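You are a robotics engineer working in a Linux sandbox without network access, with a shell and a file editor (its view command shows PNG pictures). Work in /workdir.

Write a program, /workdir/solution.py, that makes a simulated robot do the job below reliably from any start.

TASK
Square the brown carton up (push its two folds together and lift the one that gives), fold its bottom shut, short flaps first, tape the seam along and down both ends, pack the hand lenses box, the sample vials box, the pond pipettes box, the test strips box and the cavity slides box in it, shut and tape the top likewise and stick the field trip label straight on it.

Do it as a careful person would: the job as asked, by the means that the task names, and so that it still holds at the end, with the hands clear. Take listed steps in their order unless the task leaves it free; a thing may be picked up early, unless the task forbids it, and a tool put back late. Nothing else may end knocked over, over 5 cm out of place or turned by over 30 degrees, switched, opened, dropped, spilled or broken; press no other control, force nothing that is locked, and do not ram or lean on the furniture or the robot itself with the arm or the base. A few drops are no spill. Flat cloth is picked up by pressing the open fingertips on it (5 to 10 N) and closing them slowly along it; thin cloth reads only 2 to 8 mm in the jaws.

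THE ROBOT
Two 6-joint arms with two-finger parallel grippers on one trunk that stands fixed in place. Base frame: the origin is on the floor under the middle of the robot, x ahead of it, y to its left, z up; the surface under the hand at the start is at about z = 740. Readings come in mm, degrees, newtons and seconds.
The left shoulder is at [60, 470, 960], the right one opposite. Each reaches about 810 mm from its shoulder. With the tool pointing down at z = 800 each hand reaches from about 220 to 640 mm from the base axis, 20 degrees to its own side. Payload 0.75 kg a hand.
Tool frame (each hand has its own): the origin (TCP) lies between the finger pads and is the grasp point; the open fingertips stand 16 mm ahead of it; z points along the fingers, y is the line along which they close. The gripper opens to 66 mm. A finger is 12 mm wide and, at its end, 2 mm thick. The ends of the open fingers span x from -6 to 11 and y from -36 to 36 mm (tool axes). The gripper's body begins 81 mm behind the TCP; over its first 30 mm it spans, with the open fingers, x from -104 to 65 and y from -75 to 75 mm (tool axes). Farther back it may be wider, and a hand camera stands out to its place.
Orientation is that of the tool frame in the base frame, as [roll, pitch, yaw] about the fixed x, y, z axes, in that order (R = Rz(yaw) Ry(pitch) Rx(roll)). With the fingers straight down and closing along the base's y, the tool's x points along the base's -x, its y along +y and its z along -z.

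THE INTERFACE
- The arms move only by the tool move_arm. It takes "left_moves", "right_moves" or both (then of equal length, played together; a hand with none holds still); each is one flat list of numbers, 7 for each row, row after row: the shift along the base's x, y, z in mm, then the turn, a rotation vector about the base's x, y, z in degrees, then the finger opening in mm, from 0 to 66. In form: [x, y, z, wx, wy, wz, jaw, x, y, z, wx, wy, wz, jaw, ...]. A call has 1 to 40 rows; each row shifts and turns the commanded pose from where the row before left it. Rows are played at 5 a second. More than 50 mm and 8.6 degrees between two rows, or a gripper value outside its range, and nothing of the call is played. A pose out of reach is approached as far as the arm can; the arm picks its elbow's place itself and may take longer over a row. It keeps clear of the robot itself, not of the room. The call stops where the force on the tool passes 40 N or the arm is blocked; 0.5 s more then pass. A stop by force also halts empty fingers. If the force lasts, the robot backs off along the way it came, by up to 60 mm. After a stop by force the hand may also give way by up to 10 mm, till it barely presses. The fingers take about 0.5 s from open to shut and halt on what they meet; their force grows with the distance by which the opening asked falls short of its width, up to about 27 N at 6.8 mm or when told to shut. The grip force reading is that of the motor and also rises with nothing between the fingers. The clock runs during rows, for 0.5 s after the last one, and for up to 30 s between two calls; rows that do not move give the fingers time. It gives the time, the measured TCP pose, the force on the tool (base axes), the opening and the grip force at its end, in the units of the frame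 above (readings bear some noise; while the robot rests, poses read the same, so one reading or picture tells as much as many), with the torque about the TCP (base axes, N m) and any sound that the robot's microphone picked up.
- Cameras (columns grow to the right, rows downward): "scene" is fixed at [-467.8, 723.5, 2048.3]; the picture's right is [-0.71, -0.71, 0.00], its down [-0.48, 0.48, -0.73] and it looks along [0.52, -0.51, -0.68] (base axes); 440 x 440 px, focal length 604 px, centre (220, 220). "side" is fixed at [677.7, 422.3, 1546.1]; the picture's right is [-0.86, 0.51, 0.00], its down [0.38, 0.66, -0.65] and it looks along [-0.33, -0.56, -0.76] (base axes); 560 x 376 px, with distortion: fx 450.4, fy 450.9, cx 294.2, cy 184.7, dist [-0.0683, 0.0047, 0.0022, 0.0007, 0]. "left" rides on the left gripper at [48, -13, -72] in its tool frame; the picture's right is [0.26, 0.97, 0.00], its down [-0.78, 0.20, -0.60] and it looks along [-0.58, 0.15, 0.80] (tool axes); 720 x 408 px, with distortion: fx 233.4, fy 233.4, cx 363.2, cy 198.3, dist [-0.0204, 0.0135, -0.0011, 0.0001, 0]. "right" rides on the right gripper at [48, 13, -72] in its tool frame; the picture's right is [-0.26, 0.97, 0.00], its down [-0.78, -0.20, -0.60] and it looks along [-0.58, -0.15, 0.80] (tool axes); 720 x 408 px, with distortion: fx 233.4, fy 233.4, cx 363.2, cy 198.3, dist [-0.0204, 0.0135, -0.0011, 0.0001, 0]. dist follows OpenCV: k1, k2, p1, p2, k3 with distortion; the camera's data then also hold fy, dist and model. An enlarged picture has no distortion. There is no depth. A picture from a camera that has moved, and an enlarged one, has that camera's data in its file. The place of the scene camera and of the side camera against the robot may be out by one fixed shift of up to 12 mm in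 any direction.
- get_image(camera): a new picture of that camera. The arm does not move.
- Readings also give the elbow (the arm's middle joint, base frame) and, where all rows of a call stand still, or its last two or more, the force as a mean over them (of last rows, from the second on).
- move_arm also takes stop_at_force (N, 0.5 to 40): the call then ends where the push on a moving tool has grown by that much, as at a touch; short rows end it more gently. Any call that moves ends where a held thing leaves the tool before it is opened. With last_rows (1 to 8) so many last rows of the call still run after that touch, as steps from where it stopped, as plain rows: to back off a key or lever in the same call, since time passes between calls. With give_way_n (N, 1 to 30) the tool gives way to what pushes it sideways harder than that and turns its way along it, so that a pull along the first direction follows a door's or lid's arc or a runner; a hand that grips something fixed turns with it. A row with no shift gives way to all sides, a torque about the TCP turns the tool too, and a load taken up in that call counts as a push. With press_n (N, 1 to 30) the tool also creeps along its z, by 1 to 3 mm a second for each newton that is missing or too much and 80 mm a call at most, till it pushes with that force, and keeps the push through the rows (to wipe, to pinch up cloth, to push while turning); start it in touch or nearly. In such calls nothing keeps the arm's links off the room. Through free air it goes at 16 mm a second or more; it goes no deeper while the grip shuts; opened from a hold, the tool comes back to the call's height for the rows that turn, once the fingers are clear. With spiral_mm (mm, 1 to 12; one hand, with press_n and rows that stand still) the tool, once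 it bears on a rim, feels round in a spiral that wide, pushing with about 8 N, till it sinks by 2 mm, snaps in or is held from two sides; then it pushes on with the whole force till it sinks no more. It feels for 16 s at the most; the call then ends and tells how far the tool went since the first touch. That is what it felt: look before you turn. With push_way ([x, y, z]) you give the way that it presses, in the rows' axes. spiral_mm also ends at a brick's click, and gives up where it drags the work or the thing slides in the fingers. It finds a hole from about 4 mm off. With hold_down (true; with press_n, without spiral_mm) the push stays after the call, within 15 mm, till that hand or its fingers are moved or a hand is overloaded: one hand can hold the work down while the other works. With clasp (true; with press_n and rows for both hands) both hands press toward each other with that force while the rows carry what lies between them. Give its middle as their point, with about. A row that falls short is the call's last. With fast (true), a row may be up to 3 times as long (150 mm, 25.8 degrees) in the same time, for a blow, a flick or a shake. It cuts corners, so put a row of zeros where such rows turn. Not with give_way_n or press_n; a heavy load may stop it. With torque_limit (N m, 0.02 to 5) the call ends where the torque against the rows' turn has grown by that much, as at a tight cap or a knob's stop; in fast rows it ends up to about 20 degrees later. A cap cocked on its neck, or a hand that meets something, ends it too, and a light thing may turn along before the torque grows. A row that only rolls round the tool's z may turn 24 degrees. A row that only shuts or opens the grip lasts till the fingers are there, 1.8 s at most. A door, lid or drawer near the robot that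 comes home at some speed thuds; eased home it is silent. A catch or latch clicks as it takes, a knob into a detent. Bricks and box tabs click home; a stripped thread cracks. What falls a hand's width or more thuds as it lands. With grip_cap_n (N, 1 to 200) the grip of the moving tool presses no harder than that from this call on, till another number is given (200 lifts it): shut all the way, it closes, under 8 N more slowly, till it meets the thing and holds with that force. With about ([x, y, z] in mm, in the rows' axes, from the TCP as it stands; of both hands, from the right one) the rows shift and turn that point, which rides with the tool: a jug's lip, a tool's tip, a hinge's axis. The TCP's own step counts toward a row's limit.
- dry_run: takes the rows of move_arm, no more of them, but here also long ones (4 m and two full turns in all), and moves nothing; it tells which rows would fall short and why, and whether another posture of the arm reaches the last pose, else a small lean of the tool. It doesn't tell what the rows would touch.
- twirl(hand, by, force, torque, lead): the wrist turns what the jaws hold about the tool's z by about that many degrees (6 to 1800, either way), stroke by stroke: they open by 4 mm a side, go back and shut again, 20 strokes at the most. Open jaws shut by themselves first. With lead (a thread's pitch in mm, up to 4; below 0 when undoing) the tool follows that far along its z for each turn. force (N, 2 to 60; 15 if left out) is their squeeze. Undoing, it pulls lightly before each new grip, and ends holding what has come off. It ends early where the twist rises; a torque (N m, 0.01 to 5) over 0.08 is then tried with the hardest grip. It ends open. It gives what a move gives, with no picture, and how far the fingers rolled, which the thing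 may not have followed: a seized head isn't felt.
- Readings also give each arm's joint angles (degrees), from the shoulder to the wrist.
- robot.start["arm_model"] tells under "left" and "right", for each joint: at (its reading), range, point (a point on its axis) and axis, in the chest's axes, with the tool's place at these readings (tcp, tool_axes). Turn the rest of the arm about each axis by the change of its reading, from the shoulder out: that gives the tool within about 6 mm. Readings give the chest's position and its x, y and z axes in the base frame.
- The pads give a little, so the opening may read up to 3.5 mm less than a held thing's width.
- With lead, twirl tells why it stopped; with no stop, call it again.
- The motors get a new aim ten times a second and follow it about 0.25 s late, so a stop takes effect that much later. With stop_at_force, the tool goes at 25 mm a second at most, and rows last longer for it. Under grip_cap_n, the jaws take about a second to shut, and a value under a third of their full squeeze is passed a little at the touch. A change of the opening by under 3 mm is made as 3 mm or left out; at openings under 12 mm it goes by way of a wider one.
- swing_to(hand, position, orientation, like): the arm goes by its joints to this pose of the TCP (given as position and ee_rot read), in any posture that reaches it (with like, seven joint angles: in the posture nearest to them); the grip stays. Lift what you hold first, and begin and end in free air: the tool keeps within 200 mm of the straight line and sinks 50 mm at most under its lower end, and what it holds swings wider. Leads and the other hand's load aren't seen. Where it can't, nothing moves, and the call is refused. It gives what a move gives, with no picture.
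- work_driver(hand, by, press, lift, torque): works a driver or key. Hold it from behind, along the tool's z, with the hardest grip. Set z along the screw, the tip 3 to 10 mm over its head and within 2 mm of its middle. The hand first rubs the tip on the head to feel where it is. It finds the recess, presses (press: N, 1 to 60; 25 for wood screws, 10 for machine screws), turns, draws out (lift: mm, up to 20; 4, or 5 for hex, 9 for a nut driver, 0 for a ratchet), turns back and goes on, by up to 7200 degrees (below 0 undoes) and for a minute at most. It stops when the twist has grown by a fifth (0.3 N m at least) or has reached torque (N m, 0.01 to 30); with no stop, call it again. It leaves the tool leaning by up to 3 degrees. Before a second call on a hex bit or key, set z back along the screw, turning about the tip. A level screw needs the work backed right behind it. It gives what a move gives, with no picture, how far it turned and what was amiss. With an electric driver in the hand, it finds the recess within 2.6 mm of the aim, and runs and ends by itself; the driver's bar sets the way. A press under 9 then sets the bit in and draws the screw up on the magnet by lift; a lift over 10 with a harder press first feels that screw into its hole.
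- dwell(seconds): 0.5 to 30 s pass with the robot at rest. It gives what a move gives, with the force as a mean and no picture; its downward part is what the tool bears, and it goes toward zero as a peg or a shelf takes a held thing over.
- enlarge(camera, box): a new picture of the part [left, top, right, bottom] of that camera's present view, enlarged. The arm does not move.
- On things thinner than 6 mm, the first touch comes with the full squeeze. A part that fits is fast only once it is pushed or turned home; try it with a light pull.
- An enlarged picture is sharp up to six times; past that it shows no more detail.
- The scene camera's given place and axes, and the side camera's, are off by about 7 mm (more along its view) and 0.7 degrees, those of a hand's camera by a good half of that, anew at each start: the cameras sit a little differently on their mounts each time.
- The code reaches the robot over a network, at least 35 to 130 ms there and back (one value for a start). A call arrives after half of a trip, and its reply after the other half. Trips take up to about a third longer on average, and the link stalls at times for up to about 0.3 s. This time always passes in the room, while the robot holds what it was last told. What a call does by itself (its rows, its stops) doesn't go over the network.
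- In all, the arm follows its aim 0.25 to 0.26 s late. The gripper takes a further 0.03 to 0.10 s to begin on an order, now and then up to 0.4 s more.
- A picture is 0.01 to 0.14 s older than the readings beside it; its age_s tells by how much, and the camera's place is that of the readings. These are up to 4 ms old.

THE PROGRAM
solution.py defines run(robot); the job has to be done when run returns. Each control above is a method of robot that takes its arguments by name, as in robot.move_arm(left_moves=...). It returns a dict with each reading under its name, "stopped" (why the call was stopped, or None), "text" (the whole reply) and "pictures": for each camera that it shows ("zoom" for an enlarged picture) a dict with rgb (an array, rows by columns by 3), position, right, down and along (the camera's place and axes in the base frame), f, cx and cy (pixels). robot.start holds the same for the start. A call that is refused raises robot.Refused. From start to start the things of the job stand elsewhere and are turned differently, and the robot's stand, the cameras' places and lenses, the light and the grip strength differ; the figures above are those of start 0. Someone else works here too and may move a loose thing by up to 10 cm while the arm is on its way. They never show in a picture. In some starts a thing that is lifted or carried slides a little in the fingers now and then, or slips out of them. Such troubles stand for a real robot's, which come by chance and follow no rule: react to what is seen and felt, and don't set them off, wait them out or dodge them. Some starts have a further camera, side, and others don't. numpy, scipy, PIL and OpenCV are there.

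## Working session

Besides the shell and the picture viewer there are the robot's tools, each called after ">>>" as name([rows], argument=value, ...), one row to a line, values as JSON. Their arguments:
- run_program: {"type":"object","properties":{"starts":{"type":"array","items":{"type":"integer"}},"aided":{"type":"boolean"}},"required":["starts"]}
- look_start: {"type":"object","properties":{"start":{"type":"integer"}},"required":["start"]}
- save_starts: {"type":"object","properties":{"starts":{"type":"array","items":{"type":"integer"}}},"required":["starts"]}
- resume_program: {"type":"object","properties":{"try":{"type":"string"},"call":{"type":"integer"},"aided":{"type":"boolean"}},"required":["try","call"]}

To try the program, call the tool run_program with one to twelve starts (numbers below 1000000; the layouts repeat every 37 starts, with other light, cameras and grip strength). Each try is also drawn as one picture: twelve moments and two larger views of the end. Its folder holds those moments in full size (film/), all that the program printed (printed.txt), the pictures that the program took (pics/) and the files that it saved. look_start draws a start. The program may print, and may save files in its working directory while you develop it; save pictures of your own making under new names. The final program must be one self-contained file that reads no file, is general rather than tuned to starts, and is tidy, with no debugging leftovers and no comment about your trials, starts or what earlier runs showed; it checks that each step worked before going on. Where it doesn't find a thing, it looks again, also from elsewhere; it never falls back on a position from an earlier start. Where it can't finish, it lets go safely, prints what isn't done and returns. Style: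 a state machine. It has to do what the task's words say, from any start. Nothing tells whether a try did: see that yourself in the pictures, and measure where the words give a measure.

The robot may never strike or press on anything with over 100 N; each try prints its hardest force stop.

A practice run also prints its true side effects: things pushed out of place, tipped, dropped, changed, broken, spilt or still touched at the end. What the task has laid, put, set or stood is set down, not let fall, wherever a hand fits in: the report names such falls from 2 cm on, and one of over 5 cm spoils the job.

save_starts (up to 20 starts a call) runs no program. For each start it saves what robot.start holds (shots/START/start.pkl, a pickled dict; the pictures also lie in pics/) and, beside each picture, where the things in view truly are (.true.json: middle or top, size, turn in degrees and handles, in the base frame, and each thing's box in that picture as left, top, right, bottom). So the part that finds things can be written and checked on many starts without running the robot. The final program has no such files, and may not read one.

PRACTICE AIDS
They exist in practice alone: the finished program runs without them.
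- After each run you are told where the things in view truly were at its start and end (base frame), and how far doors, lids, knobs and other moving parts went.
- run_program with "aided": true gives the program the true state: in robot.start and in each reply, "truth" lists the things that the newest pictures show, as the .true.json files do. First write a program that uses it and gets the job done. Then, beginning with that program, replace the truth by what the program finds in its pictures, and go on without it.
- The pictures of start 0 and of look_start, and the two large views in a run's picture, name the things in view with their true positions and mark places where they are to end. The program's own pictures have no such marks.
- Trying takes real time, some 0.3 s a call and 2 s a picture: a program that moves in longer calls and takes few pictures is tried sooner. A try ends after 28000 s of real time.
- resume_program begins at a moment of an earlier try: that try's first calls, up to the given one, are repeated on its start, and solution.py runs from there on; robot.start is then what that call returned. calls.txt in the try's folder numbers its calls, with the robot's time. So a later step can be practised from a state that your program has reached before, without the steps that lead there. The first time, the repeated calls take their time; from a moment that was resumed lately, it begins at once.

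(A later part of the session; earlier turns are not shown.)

```bash
cd /workdir && wc -l src/*.py && cat tools/mk.sh tools/final.sh && cat src/job.py
```

```text
   133 src/dev.py
   173 src/eyes.py
     7 src/head.py
   769 src/job.py
   188 src/kin.py
     5 src/main.py
   101 src/model.py
   201 src/moves.py
   180 src/rig.py
    97 src/room.py
   178 src/shapes.py
   192 src/sight.py
   132 src/view.py
   112 src/worker.py
  2468 total
#!/bin/bash
# build dev solution.py: mk.sh 'python args for start()'  or  mk.sh exp/X.py
cd /workdir/src; cat head.py kin.py rig.py view.py room.py model.py moves.py sight.py shapes.py eyes.py worker.py job.py dev.py > ../solution.py; cd ..
if [ -f "$1" ]; then cat "$1" >> solution.py; else printf 'def run(robot):\n    play(*start(robot,%s))\n' "$1" >> solution.py; fi
python3 -c "import ast;ast.parse(open('solution.py').read())"; python3 -m pyflakes solution.py 2>/dev/null | grep undefined
#!/bin/bash
# clean build
cd /workdir/src; cat head.py kin.py rig.py view.py room.py model.py moves.py sight.py shapes.py eyes.py worker.py job.py main.py | grep -v '# dev$' > ../solution.py; cd ..
python3 -c "import ast;ast.parse(open('solution.py').read())"; python3 -m pyflakes solution.py; wc -l solution.py


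STEPS = ("square the carton up", "fold the bottom shut", "tape the bottom", *(f"pack the {name} box" for name in BOXES),
         "fold the top shut", "tape the top", "stick the label on straight")
MOST_TRIES = 6


class Job(Worker):
    """The states of the job; each returns the name of the next one."""

    def __init__(self, rig, eyes):
        super().__init__(rig, eyes)
        self.done, self.tries = set(), collections.Counter()
        self.stances, self.carried, self.packed = ["lying"], {}, {}
        self.hang, self.label_plan, self.stuck = None, None, None

    def run(self, state="survey"):
        while state:
            mark(self, state)  # dev
            try:
                state = getattr(self, state)()
            except Trouble as trouble:
                print(f"{state}: {trouble}")
                failed(self, state, trouble)  # dev
                self.tries[state, len(self.done)] += 1
                tired = self.tries[state, len(self.done)] >= MOST_TRIES
                state = None if state == "give_up" else "give_up" if tired else "take_stock"
        undone = [step for step in STEPS if step not in self.done]
        print("Not done: " + ", ".join(undone) if undone else "The job is done.")

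    # After a step that has not worked

    def let_go(self):
        """Puts back what the hands hold and takes them away from the work."""
        for hand in HANDS[::-1]:
            if hand in self.carried:
                self.return_box(hand)
            elif hand == "right" and self.hang is not None:
                self.return_gun()
            elif not (self.label_plan and self.label_plan[0] == hand):
                self.draw_back(hand)
            self.busy.discard(hand)
        self.park(*HANDS)

    def give_up(self):
        self.let_go()

    def take_stock(self):
        """Looks how things stand and picks the state to go on with."""
        self.let_go()
        if self.edge is None:
            return "survey"
        guesses = [self.carton.but(stance=stance) for stance in self.stances]

        def any_stance():
            return next(filter(None, (self.eyes.carton(guess, opening=25.0, flaps=25.0) for guess in guesses)), None)

        self.carton = self.find("carton", any_stance, self.carton.pose[:3, 3], 560)
        self.stances, flaps, end = [self.carton.stance], self.carton.upper, self.carton.end
        for name in list(self.boxes):
            self.find_box(name)
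        if self.carton.stance == "lying":
            return "clear_site"
        distance, turn = gap(self.carton.pose, self.carton.but(**self.site(self.carton.stance)).pose)
        if distance > 35 or turn > 12:
            return "bring_back"
        if f"tape the {end}" in self.done:
            if end == "bottom":
                return "turn_upright"
            return "lay_label" if self.label_plan else "fetch_label" if self.stuck is None else "check_label"
        if end == "top" and self.boxes:
            return "splay_flaps"
        if min(flaps["near"], flaps["far"]) > 80:
            return "hold_flaps"
        if flaps["near"] > 30 and min(flaps["left"], flaps["right"]) > 72:
            return "fold_near_flap"
        return "brace_carton" if end == "bottom" else "fold_short_flaps"

    def bring_back(self):
        self.clear(self.work_zone())
        grip = (14 if self.carton.end == "top" else 0, 0, -1)
        dip = 12 if self.carton.end == "top" else -12
        self.carry_carton(self.carton.but(**self.site(self.carton.stance)), grip, (dip, dip), 0)
        return "take_stock"

    # The flat carton

    def survey(self):
        rig, eyes = self.rig, self.eyes
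        eyes.seen = []
        for postures in zip(*SURVEY.values()):
            rig.sweep({hand: [vec(*joints)] for hand, joints in zip(SURVEY, postures)}, hold=1)
            eyes.seen += [eyes.look(hand) for hand in HANDS]
        eyes.calibrate_hands()
        self.park(*HANDS)
        middle, flat = vec(400, -150, TABLE), Carton("lying", 0, 0, -90, 2.0)
        self.carton = self.find("carton", lambda: eyes.carton(flat, anywhere=True), middle, 600, fresh=False)
        for name in BOXES:
            self.find_box(name, fresh=False)
        self.gun, self.label = self.find_level("gun", None, fresh=False), self.find_level("label", None, fresh=False)
        mat = self.find("mat", lambda: eyes.mat(self.carton), middle, 600, fresh=False)
        self.edge = mat[0, 3] - 178
        card = panel_blocks(self.carton)
        parts = [("card", card, []), ("mat", moved(MAT_TOP, mat), card), ("white", moved(LABEL_WHITE, self.label), []),
                 ("red", moved(GUN_HANDLE + GUN_HUB, self.gun), moved(GUN_ROLL, self.gun))]
        parts += [(name, *(moved(blocks, T) for blocks in box_looks(name))) for name, T in self.boxes.items()]
        boxes = np.mean([T[:3, 3] for T in self.boxes.values()], axis=0)
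        eyes.calibrate_fixed(parts, [self.carton.pose[:3, 3], self.gun[:3, 3], boxes])
        return "clear_site"

    def site(self, stance):
        """Where both arms can work on the carton."""
        x = max(352.0 if stance == "upright" else 322.0, self.edge + 90)
        if stance == "lying":
            feeder = apply(self.label, [(-62, -27, 0), (62, -27, 0)])[:, 0].min()
            return dict(stance=stance, yaw=-90.0, x=min(x + 25, feeder - 130), y=-195.0)
        return dict(stance=stance, yaw=-90.0, x=x, y=-158.0 if stance == "upright" else -162 - 0.2 * (x - 322))

    def clear_site(self):
        """Moves the boxes that lie in the way, and those that the standing carton would put out of reach."""
        self.clear(self.work_zone(150))
        for name in self.nearest_first():
            if self.remoteness(name) > 610:
                self.shift_box(name, self.free_places(name))
        self.park("left")
        return "stand_bottom_up" if self.carton.opening > 65 else "drag_carton"

    def drag_carton(self):
        """Slides the flat carton to where both hands can get at its folds."""
        rig, goal = self.rig, self.carton.but(**self.site("lying"))
        for _ in range(4):
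            distance, turn = gap(self.carton.pose, goal.pose)
            if distance < 18 and turn < 5:
                return "open_carton"
            F, G = self.carton.foot, goal.foot
            swings = max(0, int(np.ceil((5 * turn - distance) / 100)))
            way = [on_flat_carton(shifted(blend(F, G, t), 25 * Y * np.sin(2 * np.pi * swings * t)), force=8)
                   for t in np.linspace(0, 1, 4 * max(swings, 1) + 1)]
            self.begin("right", [on_flat_carton(F, 70 + self.carton.slant[2])] + way, OPEN)
            self.confirm_carton()
            rig.move(right=[on_flat_carton(F, 10), way[0]], step=12, hold=1)
            rig.move(right=way[1:], step=10, turn=3, hold=1)
            rig.move(right=[on_flat_carton(G), on_flat_carton(G, 90)])
            self.find_carton(goal)
        raise Trouble("the flat carton does not follow the hand")

    def open_carton(self):
        """Pushes the two folds together, lifts the one that gives and bends it past square."""
        rig, F = self.rig, self.carton.foot
        left_end, right_end = -LONG / 2, LONG / 2 + SHORT
        tips = {"left": FINGERTIP, "right": FINGERTIP - Y * OPEN / 2}

        def tip(hand):
            return apply(rig.arms[hand].pose, tips[hand])

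        self.begin("left", [chisel("left", F, left_end - 14, z) for z in (45, 0)], SHUT)
        self.begin("right", [chisel("right", F, right_end + 14, 45)] + [raised_fold(F, a) for a in (0, 45, 90, 135)], OPEN)
        self.confirm_carton()
        F = self.carton.foot
        rig.move(left=chisel("left", F, left_end - 14, 8), right=chisel("right", F, right_end + 14, 8), step=15)
        rig.move(left=chisel("left", F, left_end - 14, 0, -6 * Z), right=chisel("right", F, right_end + 14, 0, -6 * Z),
                 step=4, hold=1)
        heights = ((1.5, 4.5), (2.5, 6.0), (0.5, 3.0), (1.5, 4.5))[self.tries["open_carton", 0] % 4]
        FL, FR = (shifted(F, Z * (tip(hand)[2] - MAT + height)) for hand, height in zip(HANDS, heights))
        rig.move(left=[chisel("left", FL, left_end - 12, 3), chisel("left", FL, left_end - 6, 0)],
                 right=[raised_fold(FR, 1, off=12), raised_fold(FR, 0, off=6)], step=4, hold=1)
        rig.settle(*HANDS, within=0.6)
        rig.move(left=chisel("left", FL, left_end + 1, 0, X * 6), right=raised_fold(FR, 0, 6, off=-1), step=3, hold=1)
        flat = np.linalg.norm(tip("left") - tip("right"))
        rig.move(right=raised_fold(FR, 8, 8, off=-1), step=5)
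        rig.move(left=chisel("left", FL, left_end, 0, X * 20), right=raised_fold(FR, 12, 20), step=4, hold=1)
        rig.move(right=[raised_fold(FR, a, 20) for a in (20, 28)], step=8, hold=1)
        log("   span", flat, flat - np.linalg.norm(tip("left") - tip("right")), FL[2, 3] - MAT, FR[2, 3] - MAT)  # dev
        if not 5 < flat - np.linalg.norm(tip("left") - tip("right")) < 20:
            rig.move(left=chisel("left", FL, left_end - 10, 3), right=raised_fold(FR, 15, off=10), step=6)
            raise Trouble("the fold did not give")
        rig.move(left=[chisel("left", FL, left_end, 0, X * 12)] * 4,
                 right=[raised_fold(FR, a, 14) for a in (40, 55, 70, 84)], step=12)
        rig.move(right=raised_fold(FR, 86, 18, 5), step=6)
        self.carton = self.carton.but(opening=85.0, x=F[0, 3], y=F[1, 3])
        rig.move(left=[chisel("left", FL, left_end - 20, 5), chisel("left", FL, left_end - 120, 130)])
        rig.move(right=[raised_fold(FR, a, push, 6) for a, push in ((95, 18), (105, 16), (120, 12), (134, 10))], step=12)
        rig.move(right=[raised_fold(FR, a, off=off) for a, off in ((125, 0), (110, 0), (95, 0), (85, 8), (75, 70))], step=16)
        self.find_carton(self.carton, opening=15.0)
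        if self.carton.opening < 65:
            raise Trouble("the carton has sprung back")
        return "stand_bottom_up"

    def carry_carton(self, end, grip, dips, turn):
        """Clasps the carton by its end walls, turns it about its length and sets it down as `end`."""
        rig, B = self.rig, end.pose

        def stops():
            A, back = self.carton.pose, B @ pose(rot(X, -turn))
            way = [(A, dips[0]), (shifted(A, 12 * Z), dips[0])]
            for t in np.linspace(0, 1, 2 + abs(turn) // 22):
                C = blend(A, back, t) @ pose(rot(X, turn * t))
                lowest = apply(C @ inverse(A), self.carton.corners())[:, 2].min()
                way.append((shifted(C, Z * (MAT + (48 if turn else 14) - lowest)), dips[0] + (dips[1] - dips[0]) * t))
            return way + [(shifted(B, 14 * Z), dips[1])]

        def both(*way, **how):
            return {hand: [clasp(hand, C, grip, dip, **how) for C, dip in way] for hand in HANDS}

        for hand in HANDS:
            near = clasp(hand, shifted(self.carton.pose, 25 * Z), grip, dips[0], off=50)
            self.begin(hand, [near] + both(*stops())[hand], OPEN - 10 - abs(grip[1]) * 0.4)
        self.confirm_carton()
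        way, self.stances = stops(), [end.stance, self.carton.stance]
        rig.move(**both(way[0], off=12), hold=1)
        rig.move(**both(way[0], force=12), step=4, hold=1)
        rig.move(**both(*way[1:], force=12), step=16)
        rig.move(**both((shifted(B, Z), dips[1]), force=12), step=4, hold=1)
        rig.move(**both((shifted(B, Z), dips[1]), off=10), step=5)
        rig.move(**both((shifted(B, 25 * Z), dips[1]), off=55))
        self.find_carton(end)
        self.stances = [end.stance]

    def stand_bottom_up(self):
        self.carry_carton(self.carton.but(opening=90.0, **self.site("bottom up")), (0, 40, -1), (0, -12), -90)
        self.done.add("square the carton up")
        return "brace_carton"

    def brace_carton(self):
        """Creases one short flap inward, where it keeps the walls square."""
        rig, B, start = self.rig, self.carton.rim, self.carton.upper["left"]
        if start > 15:
            return "fold_short_flaps"
        self.begin("right", [on_flap_top(B, start, 120)] + [on_flap_top(B, a) for a in (start, 55)], OPEN)
        B = self.confirm_carton()
        rig.move(right=on_flap_top(B, start), step=16, hold=1)
        if rig.grip("right", SHUT, grip_cap_n=FULL_GRIP_N) < 1:
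            raise Trouble("the short flap is not in the jaws")
        goal = self.carton.but(**self.site("bottom up"))
        G = goal.rim @ pose(None, -X * LONG / 2) @ pose(rot(Z, -6)) @ pose(None, X * LONG / 2)
        rig.move(right=[on_flap_top(blend(B, G, a / 55), a) for a in (10, 20, 30, 40, 48, 55, 55)], step=12, hold=1)
        rig.move(right=[on_flap_top(G, a) for a in (45, 35, 26)], step=12, hold=1)
        rig.grip("right", 24)
        rig.move(right=on_flap_top(G, 26, 120))
        self.find_carton(goal.folded(left=26))
        return "fold_short_flaps"

    def turn_upright(self):
        self.park(*HANDS)
        self.clear(self.work_zone())
        self.carry_carton(self.carton.but(**self.site("upright")), (14, 0, -1), (-12, 12), 180)
        return "splay_flaps"

    def splay_flaps(self):
        """Bends the top flaps outward, two at a time, so that the hand fits between them."""
        rig = self.rig
        for sides, farthest in ((("left", "right"), (56, 70)), (("near", "far"), (80, 92))):
            if max(self.carton.upper[side] for side in sides) < -18:
                continue

            def both(angles, lift=0.0, force=0.0):
                return {hand: [in_flap(self.carton.rim, side, min(a, most), force * (a > 0), lift) for a in angles]
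                        for hand, side, most in zip(HANDS, sides, farthest)}

            arc = np.linspace(-28, max(farthest), 11)
            for hand in HANDS:
                self.begin(hand, both([-28], 60)[hand] + both(arc)[hand], SHUT)
            self.confirm_carton()
            rig.move(**both(arc, force=3), step=12, hold=2)
            rig.move(**both([60, 45, 30]), step=15)
< truncated lines 291-521 >
..., 4.5])) for a in np.linspace(near, 90, 11)]
            self.begin("left", [shifted(on_near_flap(B, near, 22), 60 * Z)] + arc, SHUT)
            rig.move(left=on_near_flap(B, near, 14), step=20)
        if wedged:
            rig.move(right=wedge(B, OPEN / 2, -29, -4 * Z, w, 12), step=4, turn=2)
        rig.move(left=arc, step=8, hold=1)
        self.carton = self.carton.folded(near=78, left=88, right=88)
        peek(self)  # dev
        if wedged:
            rig.move(right=wedge(B, OPEN / 2, -20, w=w), jaw={"right": 54}, step=3)
            rig.move(right=wedge(B, OPEN / 2, 100, w=w))
        self.busy.clear()
        self.measure_carton(flaps=25.0)
        if min(self.carton.upper[side] for side in ("left", "right")) < 72 or self.carton.upper["near"] < 50:
            raise Trouble("the near flap does not lie over the short ones")
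        return "fold_far_flap"

    def fold_far_flap(self):
        rig, B, far = self.rig, self.carton.rim, self.carton.upper["far"]
        self.pinch_long_flap("right", far)
        rig.move(right=[on_long_flap("right", B, a) for a in np.linspace(far, 78, 11)[1:]], step=10, hold=1)
        if self.carton.end == "bottom":
            rig.move(left=[on_long_flap("left", B, a) for a in (68, 58, 48)], step=10)
            rig.grip("left", 24)
            rig.move(left=[on_long_flap("left", B, 48, 130), shifted(on_long_flap("left", B, 48, 150), 40 * Z)], step=20)
        else:
            rig.move(left=shifted(rig.left.pose, 70 * Z), step=15)
        self.carton = self.carton.folded(near=45, far=45)
        self.begin("left", [holding_down(B, 12, z) for z in (75, 0)], SHUT)
        rig.move(left=holding_down(B, 12, 12, -4 * Z), step=10)
        rig.grip("right", 10)
        rig.move(right=on_long_flap("right", B, 78, 150), step=10)
        rig.move(left=holding_down(B, 12, 0, -12 * Z), right=shifted(on_long_flap("right", B, 78, 170), 90 * Z), step=20, hold=1)
        return "check_flaps"

    def hold_flaps(self):
        B = self.carton.rim
        self.begin("left", [holding_down(B, 12, z) for z in (75, 0)], SHUT)
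        self.rig.move(left=[holding_down(B, 12, 15), holding_down(B, 12, 0, -12 * Z)], step=10, hold=1)
        return "check_flaps"

    def check_flaps(self):
        self.busy.add("left")
        B = self.measure_carton(self.carton.with_flaps((90, 90, 90, 90)), flaps=25.0)
        proud = self.rig.left.pose[2, 3] - holding_down(B, 12)[2, 3]
        log("   proud", proud)  # dev
        if proud > 8 or not self.carton.shut:
            raise Trouble("the flaps do not lie flat")
        self.carton = self.carton.with_flaps((90, 90, 90, 90))
        self.done.add(f"fold the {self.carton.end} shut")
        return "fetch_gun"

    # The tape

    @property
    def hold(self):
        """The gun's pose in the right tool frame, but for its play between the pads."""
        return gun_in_hand(*(self.hang * (1, 0, 1, 1, 1)))

    def watch_gun(self, unsure=False):
        if abs(self.rig.right.width - 22) > 4:
            raise Trouble("the gun has left the jaws")
        hang = self.eyes.gun_in_hand(self.hang, unsure)
        if hang is not None:
            self.hang, self.load["right"] = hang, apply(gun_in_hand(*hang), GUN_SKIN)
        elif unsure:
            raise Trouble("the gun does not show in the jaws")

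    def fetch_gun(self):
        """Lifts the gun about its nose and lets it swing in the jaws till it hangs nearly along the fingers."""
        rig, before = self.rig, self.gun
        self.begin("right", [shifted(lifting_gun(before, 0), 110 * Z)] + [lifting_gun(before, a) for a in (0, 60)], 45.0)
        self.gun = G = self.find_level("gun", before)
        low, high = lifting_gun(G, 0), shifted(lifting_gun(G, 60), 110 * Z)
        self.begin("right", [shifted(low, 110 * Z), low, high], 45.0)
        rig.move(right=[shifted(low, 40 * Z), shifted(low, 2 * Z)], step=20, hold=1)
        if abs(rig.grip("right", SHUT, grip_cap_n=FULL_GRIP_N) - 22) > 3:
            raise Trouble("the gun's handle is not in the jaws")
        self.hang = np.zeros(5)
        rig.move(right=[lifting_gun(G, a) for a in (10, 20, 30, 40, 50, 60)] + [high], step=20)

        def tilted(angle):
            return placed(rot(G[:3, 1], -angle) @ high[:3, :3], PINCH, apply(high, PINCH) - 60 * G[:3, 0])

        for tilt in (32, 38, 44, 50):
            rig.move(right=tilted(tilt), turn=3, hold=3)
            self.watch_gun(unsure=True)
            if self.hang[0] > 11:
                break
        rig.move(right=tilted(self.hang[0]), turn=3)
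        return "tape_seam"

    def tape_seam(self):
        """Rolls the tape up the left wall, along the seam and down the right wall, and cuts it there."""
        rig, B = self.rig, self.carton.rim
        end, top = LONG / 2 + CARD + ROLLER_RADIUS, CARD / 2 + ROLLER_RADIUS

        def gun(u, z, rake, push=0.0, way=0.0):
            """The roller at (u, z), pushing toward the right turned down by `way` degrees."""
            return carrying_gun(gun_on_seam(B, u, z, rake), self.hold, B[:3, :3] @ rot(Y, way) @ X * push)

        def roll(*stops, step=8, brace=None):
            if DEV.get("trace", 0) > 1 and len(stops) > 1:  # dev
                return [roll(stop, step=step, brace=brace) for stop in stops]  # dev
            against = None if brace is None else [bracing(brace, force=stop[3]) for stop in stops]
            rig.move(left=against, right=[gun(*stop) for stop in stops], step=step, turn=4, hold=1)
            trace_gun(self, stops[-1], B)  # dev

        aside = 25 * B[:3, 1]
        rig.move(right=[shifted(gun(190, 55, 62), aside), shifted(gun(0, 70, 55), aside), shifted(gun(-90, 60, 55), aside),
                        gun(-end - 25, 25, 64), gun(-end - 22, -20, 78)], step=24, turn=4, hold=1)
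        self.watch_gun(unsure=True)
        B = self.confirm_carton(flaps=0.0)
        rig.sounds.clear()
        roll((-end - 8, -46, 83), step=10)
        if self.carton.end == "bottom":
            rig.move(left=holding_down(B, 12, 0, vec(-2, 0, -19)))
        roll((-end, -46, 83, 6), step=3)
        roll(*[(-end, z, 83 - (z + 46) / 8.4, 6) for z in range(-40, -3, 6)])
        low = np.clip(-4 - apply(inverse(B) @ rig.right.pose @ self.hold, GUN_ROLLER)[2], -3, 8)
        roll((-118, 5 + low, 77, 5, 15), (-113, 9 + low, 77, 4, 30), (-108, 13 + low, 76, 4, 45), (-102, top + low / 2, 76, 6, 70),
             (-94, top, 75, 9, 85), (-86, top, 75, 10, 90), step=4)
        rig.move(left=[holding_down(B, 12, 0, -3 * Z), holding_down(B, 12, 20), holding_down(B, -48, 25),
                       holding_down(B, -48, 0, -12 * Z)], step=12, hold=1)
        roll((-40, top, 58, 10, 90), (30, top, 36, 9, 90), (85, top, 14, 8, 90), step=12)
        rig.move(left=[holding_down(B, -48, 0, -3 * Z), holding_down(B, -48, 45)])
        self.begin("left", [bracing(B, off, z) for off, z in ((25, 60), (0, 0))], SHUT)
        self.watch_gun()
        B = self.measure_carton(flaps=0.0)
        rig.move(left=[bracing(B, 20), bracing(B, 3)], step=15)
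        roll((98, top, 13, 7, 90), (106, top, 12, 4, 90), (118, 9, 12, 2.5, 90), (127, 0, 12), (127, -16, 12), step=4)
        A = B
        B = shifted(B, -3 * B[:3, 1])
        roll((end, -20, 14, 7, 180), step=3, brace=A)
        roll(*[(end, z, 14 - (z + 20) / 3, 7, 180) for z in range(-26, -51, -6)], brace=A)
        roll((end, -52, 35, 6, 180), (end, -52, 45, 5.5, 180), (end, -54, 54, 4.5, 180), (end + 2, -54, 62, 4, 180), brace=A)
        rig.move(left=bracing(A, 8), right=gun(end + 12, -52, 60), step=5)
        rig.move(left=[bracing(A, 20), bracing(A, 30, 60)], right=[gun(end + 30, -50, 60), gun(end + 60, 20, 70)], step=15, turn=4)
        self.busy.clear()
        return "put_gun_back"

    def return_gun(self):
        """Takes the gun away from the carton and lays it where it was, if it is still in the jaws."""
        rig, G = self.rig, self.gun

        def lowering(angle, lift=0.0):
            T = shifted(lifting_gun(G, angle), -self.hang[3] * rot(G[:3, 1], angle) @ G[:3, 0])
            return placed(rot(G[:3, 1], -angle * 0.5) @ T[:3, :3], PINCH, apply(T, PINCH) + Z * lift)

        if clearance(apply(rig.right.goal @ self.hold, GUN_SKIN), self.things("gun")) < 25:
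            with contextlib.suppress(Trouble):
                rig.move(right=shifted(rig.right.goal, 70 * Z), step=12)
            rig.right.restart()
        if abs(rig.right.width - 22) < 4:
            self.begin("right", [lowering(62, 70), lowering(62), lowering(0)], without=["gun"])
            rig.move(right=[lowering(a, 4) for a in (62, 50, 40, 30, 20, 10, 0)], step=16, hold=1)
            rig.grip("right", 45)
            rig.move(right=lowering(0, 110))
        self.hang = None
        self.load.pop("right", None)

    def put_gun_back(self):
        self.return_gun()
        self.gun = self.find_level("gun", self.gun)
        return "check_tape"

    def check_tape(self):
        """Looks at both end walls and at the seam between them."""
        self.park("left")
        self.eyes.seen = []
        for hand in HANDS:
            self.begin(hand, [facing_end_wall(hand, self.carton.rim)], OPEN)
            self.eyes.glance(self.carton.rim[:3, 3], 360, keep=True)
        self.carton = self.eyes.carton(self.carton, flaps=25.0, doubt=5.0) or self.carton
        bare = self.eyes.bare_places(self.carton)
        if bare or not self.carton.shut:
            raise Trouble("the tape does not hold " + (", ".join(bare) or "the flaps"))
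        self.carton = self.carton.with_flaps((90, 90, 90, 90))
        self.done.add(f"tape the {self.carton.end}")
        return "turn_upright" if self.carton.end == "bottom" else "fetch_label"

    # The label

    def plan_label(self):
        """A hand, a grip and a side of the seam that serve at the feeder and on the carton."""
        B, fingers = self.carton.rim, hand_skin(LABEL_JAW)
        at_feeder, at_carton = self.things("label"), self.things()
        for grip in label_grips():
            taking = [round_label(self.label, grip, 45), round_label(self.label, grip), holding_label(self.label, grip, 85, 45)]
            if min(clearance(apply(T, fingers), at_feeder) for T in taking) < 3:
                continue
            for hand, w in itertools.product(HANDS[::-1], (34, -34)):
                L = label_place(B, hand, w)
                laying = [holding_label(L, grip, 100), holding_label(L, grip), holding_label(L, grip, 40, 50)]
                pressing = [on_label(OTHER[hand], L, y, z) for y, z in ((90, 60), (-6, 0))]
                if (min(best_posture(*way)[1] for way in ((hand, taking), (hand, laying), (OTHER[hand], pressing))) > 3
                        and clearance(apply(laying[1], HAND_SKIN), at_carton) > 5):
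                    return hand, grip, w
        raise Trouble("no hand can take the label")

    def fetch_label(self):
        """Pinches the end of the label that stands out from the feeder, and peels the label off."""
        rig = self.rig
        self.park(*HANDS)
        self.label = before = self.find_level("label", self.label)
        hand, grip, w = self.plan_label()
        log("   label plan", hand, w, grip[0], grip[1][:3, 2] * 10)  # dev
        self.begin(hand, [round_label(before, grip, back) for back in (45, 0)], LABEL_JAW)
        self.busy.add(hand)
        self.label = L = self.find_level("label", before)
        if gap(before, L)[0] > 14:
            raise Trouble("the label is not where it was")
        rig.move(**{hand: [round_label(L, grip, back) for back in (20, 0)]}, step=8, hold=1)
        rig.settle(hand)
        rig.move(**{hand: holding_label(L, grip, 2)}, jaw={hand: 14}, step=4, hold=1)
        rig.grip(hand, SHUT, grip_cap_n=FULL_GRIP_N)
        peek_label(self, hand)  # dev
        rig.move(**{hand: [holding_label(L, grip, *at) for at in ((15, 2), (45, 20), (85, 45))]}, step=8)
        self.eyes.glance(L[:3, 3], 300)
        if self.eyes.label_at(L) is not None:
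            raise Trouble("the label is still on the feeder")
        self.label_plan, self.load[hand] = (hand, grip, w), apply(inverse(grip[1]), skin(-LABEL_HALF - 12 * Z, LABEL_HALF))
        return "lay_label"

    def lay_label(self):
        """Lays the label on the carton, far end first."""
        rig, (hand, grip, w) = self.rig, self.label_plan
        L, other = label_place(self.carton.rim, hand, w), OTHER[hand]
        self.busy.add(hand)
        self.begin(hand, [holding_label(L, grip, height) for height in (100, 0)])
        self.begin(other, [on_label(other, L, y, z) for y, z in ((90, 60), (-6, 0))], SHUT)
        L = label_place(self.confirm_carton(flaps=0.0), hand, w)
        pinch = self.find("label", lambda: self.eyes.label_in_hand(hand, grip[1]), rig.arms[hand].pose[:3, 3], 260)
        grip = grip[0], pinch
        self.begin(other, [on_label(other, L, y, z) for y, z in ((90, 60), (-6, 0))], SHUT)
        rig.move(**{hand: holding_label(L, grip, 75)}, step=10, hold=1)
        rig.settle(hand)
        rig.move(**{hand: [holding_label(L, grip, height) for height in (60, 45, 30, 15, 3)]}, step=4, hold=1)
        self.label_plan = hand, grip, w
        peek_label(self, hand)  # dev
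        return "press_label"

    def dab(self, hand, L, places):
        for y in places:
            self.rig.move(**{hand: [self.rig.arms[hand].goal if y == places[0] else on_label(hand, L, y + 8, 10),
                                    on_label(hand, L, y, 10)]}, step=12)
            self.rig.move(**{hand: on_label(hand, L, y, force=8)}, step=5, hold=2)

    def press_label(self):
        """The other hand presses the label on and holds it while the fingers come free; they then press their end on."""
        rig, (hand, grip, w) = self.rig, self.label_plan
        L, other = label_place(self.carton.rim, hand, w), OTHER[hand]
        self.label_plan, self.stuck = None, inverse(self.carton.rim) @ L
        del self.load[hand]
        self.dab(other, L, (42, 26, 10, -5))
        rig.grip(hand, 12)
        rig.move(**{hand: [holding_label(L, grip, 1, back) for back in (8, 36)]}, step=3, hold=1)
        rig.move(**{hand: holding_label(L, grip, 40, 50)}, step=8)
        peek_label(self, hand)  # dev
        rig.move(**{other: [on_label(other, L, -5, 10), on_label(other, L, 60, 60)]}, step=12)
        self.busy.clear()
        self.park(other)
        self.begin(hand, [on_label(hand, L, -10, z) for z in (50, 0)], SHUT)
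        self.dab(hand, L, (-10, -26, -42))
        rig.move(**{hand: [on_label(hand, L, -42, z) for z in (10, 60)]}, step=12)
        return "check_label"

    def check_label(self):
        self.park(*HANDS)
        B = self.measure_carton(flaps=0.0)
        L = self.find("label", lambda: self.eyes.label_at(B @ self.stuck), B[:3, 3], 300)
        log("   label on carton", apply(inverse(B), L[:3, 3]), wrap(yaw_of(L) - yaw_of(B), 90))  # dev
        if abs(wrap(yaw_of(L) - yaw_of(B), 90)) < 5:
            self.done.add("stick the label on straight")
```

```bash
cd /workdir && cat src/moves.py src/worker.py
```

```text
BOX_GRIP_N, FULL_GRIP_N, LABEL_JAW = 12, 200, 32.0


def pushing(hand, T, force, point=FINGERTIP):
    """The command with which the hand stands at T and exerts this force at a point of its tool frame."""
    return loaded(hand, T, (np.asarray(force, float), apply(T, point)))


def on_flat_carton(F, z=0.0, force=0.0):
    """The open right fingertips, upright on the middle of the flat carton whose foot frame is F."""
    return pushing("right", F @ placed(frame(-Z, x=-Y), FINGERTIP, (82, 0, 2 * CARD + 2 + z)), -force * Z)


def chisel(hand, F, u, z, force=(0, 0, 0)):
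    """A fingertip set against a fold of the lying carton, whose foot frame is F."""
    axes, tip = (aimed(0, 55, -90), FINGERTIP) if hand == "left" else (aimed(180, 55, 90), FINGERTIP - Y * OPEN / 2)
    return pushing(hand, F @ placed(axes, tip, (u, -25, z)), F[:3, :3] @ force, tip)


def raised_fold(F, angle, push=0.0, bend=0.0, off=0.0):
    """The right fingertip in the fold that gives, at this angle of the end wall, pushing toward the other fold."""
    out, onward = rot(Y, -angle) @ X, rot(Y, -angle) @ Z
    u, _, z = vec(LONG / 2, 0, CARD) + out * (SHORT + off)
    toward = -unit(X * LONG + out * SHORT) if not bend else -out
    return chisel("right", F, u, z, toward * push + onward * bend)


def clasp(hand, C, grip, dip=0.0, force=0.0, off=0.0):
    """Both fingertips on an end wall of the carton, whose middle frame is C; grip is their place and roll."""
    v, w, roll = grip
    inward = -SIDE[hand] * X
    axes = rot(Z, SIDE[hand] * dip) @ frame(inward, x=Y * roll)
    T = C @ placed(axes, FINGERTIP, vec(0, v, w) - inward * (LONG / 2 + CARD + off))
    return pushing(hand, T, C[:3, :3] @ inward * force)


def on_flap_top(B, angle, radius=50.0):
    """The right jaws round the free edge of the upper left short flap; B is the rim frame."""
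    return B @ pose(rot(Y, angle), (-LONG / 2 - 2, 0, -CARD)) @ placed(frame(-Z, x=-Y), FINGERTIP, (0, 0, radius))


def on_left_flap(B, angle, off=0.0, force=0.0):
    """The left fingertips on the outer face of the upper left short flap."""
    flap = rot(Y, angle)
    at = vec(-LONG / 2 - 2, 0, -CARD) + flap @ vec(-2 - off, 0, 46)
    axes = aimed(0, np.interp(angle, [-50, 0, 90], [15, 25, 42]))
    return pushing("left", B @ placed(axes, FINGERTIP, at), B[:3, :3] @ flap @ X * force)


def wedge(B, u, z, force=(0, 0, 0), w=19.0, lean=5.0):
    """The open right fingers, upright between the short flaps, with the right tip at this place."""
    tip = FINGERTIP - Y * OPEN / 2
    return pushing("right", B @ placed(rot(X, -lean) @ frame(-Z, x=-Y), tip, (u, w, z)), B[:3, :3] @ force, tip)


def on_right_flap(B, angle, w, off=0.0, force=0.0):
    """The right tip of the wedge on the upper right short flap: on its free edge while that leans outward."""
    flap = rot(Y, -angle)
    point = vec(2 + off, 0, FLAP if angle < 0 else FLAP - 16)
    u, _, z = vec(LONG / 2 + 2, 0, -CARD - 18 * (angle < 0)) + flap @ point
    return wedge(B, u, z, rot(Y, -max(angle, 0)) @ X * -force, w)


def on_near_flap(B, angle, off=0.0, force=0.0):
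    """The edge of the left fingers on the outer face of the near long flap."""
    flap, edge = rot(X, -angle), FINGERTIP + 5 * X
    at = vec(0, -SHORT / 2 - 2, 0) + flap @ vec(-50, -2 - off, 58)
    return pushing("left", B @ placed(frame(heading(0, 45), x=Y), edge, at), B[:3, :3] @ flap @ Y * force, edge)


def on_long_flap(hand, B, angle, u=84.0, radius=52.0):
    """The jaws round the side edge of an upper long flap: the left hand's is the near one, the right hand's the far one."""
    hinge = B @ pose(rot(Z, 90 - 90 * SIDE[hand])) @ pose(rot(X, angle), (0, SHORT / 2 + 2, 0))
    return hinge @ placed(aimed(180, 15, 180), FINGERTIP, (u, 0, radius))


def holding_down(B, w, z=0.0, force=(0, 0, 0)):
    """The shut left fingers, lying flat on the shut flaps: across the seam, or beside it."""
    u, yaw, dip = (-2, 70, 22.5) if w > 0 else (-25, 28, 20)
    T = B @ placed(aimed(yaw, dip, 90), FINGERTIP, (u, w, CARD / 2 + 25 - dip + z))
    return pushing("left", T, B[:3, :3] @ force, vec(5, 0, -25))


def bracing(B, off=0.0, z=0.0, force=0.0):
    """The shut left fingers against the middle of the left wall."""
    T = B @ placed(aimed(0, 22), FINGERTIP, (-LONG / 2 - CARD - off, 0, z - 36))
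    return pushing("left", T, B[:3, :3] @ X * force)


def gun_in_hand(swing, pitch=0.0, twist=0.0, along=0.0, across=0.0):
    """The gun's pose in the tool frame: with a swing of -90 as it is picked up, with none along the fingers."""
    axes = frame(-Z, x=-X) @ rot(Z, pitch) @ rot(X, twist)
    return pose(rot(Y, 90 + swing), PINCH) @ placed(axes, GUN_GRIP - (along, 0, 12 + across), (0, 0, 0))


def gun_on_seam(B, u, z, rake):
    """The gun with its roller's middle at this place in the plane of the seam and its handle `rake` above level."""
    return B @ placed(frame(Y, x=rot(Y, -rake) @ -X), GUN_ROLLER, (u, 0, z))


def carrying_gun(G, hold, force=(0, 0, 0)):
    """The command that has the gun at G while its roller exerts this force; the gun gives a little in the jaws."""
    roller, middle, pivot = apply(G, [GUN_ROLLER, GUN_MASS_AT, GUN_GRIP])
    torque = G[:3, 2] @ (np.cross(roller - pivot, -np.asarray(force)) + np.cross(middle - pivot, -GUN_WEIGHT * Z)) / 1000
    pitch = np.sign(torque) * np.interp(abs(torque), [0, 0.55, 0.85, 2.0], [0, 2.0, 5.8, 6.5])
    T = G @ pose(None, GUN_GRIP) @ pose(rot(Z, -pitch)) @ pose(None, -GUN_GRIP) @ inverse(hold)
    return loaded("right", T, (GUN_WEIGHT * Z, middle), (np.asarray(force, float), roller))


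def lifting_gun(G, angle):
    """The upright right hand on the handle of the gun that lies at G, raised about its nose by this angle."""
    T = G @ inverse(gun_in_hand(-90))
    pinch = apply(inverse(G) @ T, PINCH)
    return placed(T[:3, :3], PINCH, apply(G @ pose(rot(Y, angle), GUN_NOSE), pinch - GUN_NOSE))


def in_flap(B, side, angle, force=0.0, lift=0.0):
    """A fingertip on the inner face of an upper flap that leans outward by this angle; the hand and its command."""
    hand, out, hinge, axes = {"left": ("left", -X, (-LONG / 2, 0, -CARD), aimed(10, 65)),
                              "right": ("right", X, (LONG / 2, 0, -CARD), aimed(170, 65)),
                              "near": ("left", -Y, (-25, -SHORT / 2, 0), aimed(35, 58)),
                              "far": ("right", Y, (-25, SHORT / 2, 0), aimed(200, 70))}[side]
    flap = rot(np.cross(Z, out), angle)
    return pushing(hand, B @ placed(axes, FINGERTIP, hinge + flap @ Z * 48 + Z * lift), B[:3, :3] @ flap @ out * force)


def box_grips(size, upright=False):
    """Ways to take a box, the plainest first: the tool in the box's frame before and after the jaws have squared it."""
    def tool(twist, tip, lean, turn):
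        axes = rot(Z, twist) @ rot(Y, lean) @ rot(X, tip) @ frame(-Z, x=X) @ rot(Z, turn)
        return placed(axes, FINGERTIP, (0, 0, size[2] / 2 - 14))

    ways = itertools.product((0, -12, 12, -24, 24), (0, -7, 7, -14, 14), (0, -15, 15, -30, 30, -42, 42), (0, 180))
    for twist, tip, lean, turn in sorted(ways, key=lambda w: abs(w[0]) / 6 + abs(w[1]) / 4 + abs(w[2]) / 15):
        if upright and (tip or lean) or size[1] / np.cos(np.radians(twist)) + abs(twist) / 5 > 59:
            continue
        yield tool(twist, tip, lean, turn), tool(0, 0, lean, turn)


def box_pushes(T, size):
    """Ways of the shut left fingers that turn the box at T by a push on a long side, the shortest turn first."""
    out = heading(bearing("left", T[:3, 3]))
    across = T[:3, 1] * np.sign(T[:3, 1] @ out)
    farther = T[:3, 0] * np.sign(T[:3, 0] @ out)
    for most, along, dip, swerve in itertools.product((65, 35), (farther, -farther), (55, 47, 40), (0, 18, -18)):
        pivot, axis = T[:3, 3] - 0.2 * size[0] * along, np.cross(along, across)
        arm = (0.7 * size[0] - 14) * along - size[1] / 2 * across
        angle = np.clip(np.degrees(np.arccos(along @ out)) - 20, 20, most)
        tips = [pivot + arm - 16 * across + 50 * Z, pivot + arm - 16 * across]
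        tips += [pivot + rot(axis, a) @ arm for a in np.linspace(0, angle, 5)]
        yield [placed(aimed(bearing("left", at) + swerve, dip, 90), FINGERTIP, at) for at in tips + [tips[-1] - 15 * out + 50 * Z]]


def packed(B, name):
    """The place of a box in the carton whose rim frame is B."""
    u, w, floor = PACKING[name]
    return B @ pose(rot(Z, 90), (u, w, floor - WALL + BOXES[name][2] / 2))


def label_grips():
    """Ways to pinch the label's free end, the plainest first: how far that is bent up, and the tool in its frame."""
    ways = itertools.product((30, 38, 46, 54, 62), (0, 15, -15, 30, -30, 45, -45), (90, -90))
    for dip, swerve, roll in sorted(ways, key=lambda way: abs(way[0] - 44) / 8 + abs(way[1]) / 12):
        yield dip, placed(aimed(90 + swerve, 0, roll), FINGERTIP, LABEL_PINCH)


def label_place(B, hand, w):
    """Where the label is to lie, with its pinched end toward this hand's side; B is the rim frame."""
    return B @ pose(rot(Z, 90 * SIDE[hand]), (0, w, CARD / 2 + 0.5))


def round_label(L, grip, back=0.0):
    """The open jaws round the free end of the label at L."""
    return placed(holding_label(L, grip)[:3, :3], FINGERTIP + back * Z, apply(L, LABEL_PINCH))


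def holding_label(L, grip, height=0.0, back=0.0):
    """The hand on the bent-up end of the label, whose bend is so high over its place L and whose far end over its own."""
    dip, pinch = grip
    length = LABEL_HALF[1] - LABEL_BEND[1]
    drawn = length - np.sqrt(length ** 2 - min(height, length * np.sin(np.radians(dip + 6))) ** 2)
    return L @ placed(rot(X, -dip), LABEL_BEND, LABEL_BEND + (0, drawn - back, height)) @ pinch


def on_label(hand, L, y, z=0.0, force=0.0):
    """The shut fingers on the middle line of the label at L, coming from this hand's side."""
    T = placed(aimed(bearing(hand, L[:3, 3]) + 10 * SIDE[hand], 46, 90), FINGERTIP, apply(L, (0, y, z + 1)))
    return pushing(hand, T, -force * Z)


def lookouts(hand, point):
    """Poses from which a hand's camera has a point in sight beside the fingers."""
    for turn, dip, far in ((0, 60, 260), (30, 80, 260), (-30, 45, 300), (0, 40, 380)):
        yield placed(aimed(bearing(hand, point) + turn, dip), (-40, 0, far), point)


def facing_end_wall(hand, B):
    """The hand with its camera on the end wall of its own side and on the seam."""
    return B @ pose(rot(Z, 90 - 90 * SIDE[hand])) @ placed(aimed(180, 48), (48, 13 * SIDE[hand], -72), (260, 0, 70))


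OTHER = dict(zip(HANDS, HANDS[::-1]))
FEEDER = (-62, -27, -80), (62, 96, 1)


class Worker:
    """Knows where the things are, looks for them, and moves the arms among them."""

    def __init__(self, rig, eyes):
        self.rig, self.eyes = rig, eyes
        self.carton, self.boxes, self.gun, self.label, self.edge = None, {}, None, None, None
        self.load, self.busy = {}, set()

    def box_blocks(self, *left_out):
        return [block(T, -BOXES[name] / 2, BOXES[name] / 2) for name, T in self.boxes.items() if name not in left_out]

    def things(self, *left_out):
        """The fixed and the loose things as obstacles."""
        blocks = FIXTURES + self.box_blocks(*left_out)
        if self.carton and "carton" not in left_out:
            blocks += self.carton.blocks()
        if self.gun is not None and "gun" not in left_out:
            blocks += [block(self.gun, *part) for part in GUN_PARTS]
        if self.label is not None:
            blocks.append(block(self.label, *FEEDER))
            if "label" not in left_out:
                blocks += moved(LABEL_WHOLE, self.label)
        return blocks

    def go(self, hand, joints, jaw=None, without=()):
        arm, other = self.rig.arms[hand], self.rig.arms[OTHER[hand]]
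        blocks = self.things(*without) + arm_blocks(other.hand, other.joints, other.width)
        on_tool = np.vstack([hand_skin(max(arm.width, jaw or 0)), self.load.get(hand, np.zeros((0, 3)))])
        way = find_way(hand, arm.goal_joints, joints, on_tool, blocks)
        arm.jaw = arm.jaw if jaw is None else float(jaw)
        self.rig.sweep({hand: way})

    def begin(self, hand, poses, jaw=None, without=()):
        """Brings a hand through free air to the first of these poses, in a posture that serves for all of them."""
        joints, spare = best_posture(hand, poses)
        if spare < -2:
            raise Trouble(f"the {hand} arm cannot reach {poses[0][:3, 3].round()}")
        self.go(hand, joints, jaw, without)

    def park(self, *hands):
        for hand in hands:
            if np.abs(self.rig.arms[hand].goal_joints - PARKED[hand]).max() > 3:
                self.go(hand, PARKED[hand])

    def find(self, name, finder, point, size, fresh=True):
        """What a finder makes of pictures from here or, failing that, from elsewhere."""
        if fresh:
            self.eyes.glance(point, size)
        found = finder()
        nearer = sorted(set(HANDS) - self.busy, key=lambda hand: np.linalg.norm(point - SHOULDER[hand]))
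        places = [point] + [vec(420, y, TABLE) for y in (-150, 200, -500)]
        outlooks = [(hand, T, at) for at in places for pair in zip(*(lookouts(hand, at) for hand in nearer))
                    for hand, T in zip(nearer, pair)]
        for hand, T, at in outlooks:
            if found is not None:
                break
            joints, spare = best_posture(hand, [T])
            other = self.rig.arms[OTHER[hand]]
            blocks = self.things() + arm_blocks(other.hand, other.joints, other.width)
            if spare > 3 and clearance(arm_skin(hand, joints, hand_skin(OPEN)), blocks) > 40:
                log("   lookout", name, hand)  # dev
                self.go(hand, joints, OPEN)
                self.eyes.glance(at, size + 300, keep=True)
                found = finder()
        if found is None:
            raise Trouble(f"the {name} is not to be seen")
        return found

    def find_carton(self, guess, **doubts):
        self.carton = guess
        self.carton = self.find("carton", lambda: self.eyes.carton(guess, **doubts), guess.pose[:3, 3], 480)

    def measure_carton(self, guess=None, **doubts):
        """Measures the carton as well as can be while the hands stay where they are; gives its rim frame."""
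        guess = guess or self.carton
        self.eyes.glance(guess.pose[:3, 3], 480)
        self.carton = self.eyes.carton(guess, doubt=5.0, **doubts) or guess
        return self.carton.rim

    def confirm_carton(self, **doubts):
        """Looks again before the hands touch the carton; gives its rim frame."""
        distance, turn = gap(self.carton.rim, self.measure_carton(**doubts))
        if distance > 14 or turn > 6:
            raise Trouble("the carton is not where it was")
        return self.carton.rim

    def find_box(self, name, fresh=True):
        guess = self.boxes.get(name)
        hiding = self.carton.blocks() + self.box_blocks(name)
        point = vec(400, 150, TABLE) if guess is None else guess[:3, 3]
        self.boxes[name] = self.find(name + " box", lambda: self.eyes.box(name, guess, hiding), point, 260, fresh)

    def find_level(self, kind, guess, fresh=True):
        point = np.append(np.mean(ANYWHERE[kind], axis=0), TABLE) if guess is None else guess[:3, 3]
        return self.find(kind, lambda: self.eyes.level_thing(kind, guess), point, {"gun": 400, "label": 200}[kind], fresh)

    def draw_back(self, hand):
        """Opens a hand a little and takes it away from the work, back along its fingers and up."""
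        arm = self.rig.arms[hand]
        if arm.jaw < 10 and arm.width > 1:
            self.rig.grip(hand, min(arm.width + 14, OPEN), grip_cap_n=FULL_GRIP_N)
        for shift in (10 * Z - 50 * arm.goal[:3, 2], 70 * Z):
            if clearance(apply(arm.goal, hand_skin(arm.width)), self.things()) < 40:
                with contextlib.suppress(Trouble):
                    self.rig.move(**{hand: shifted(arm.goal, shift)}, step=15)
        arm.restart()
```

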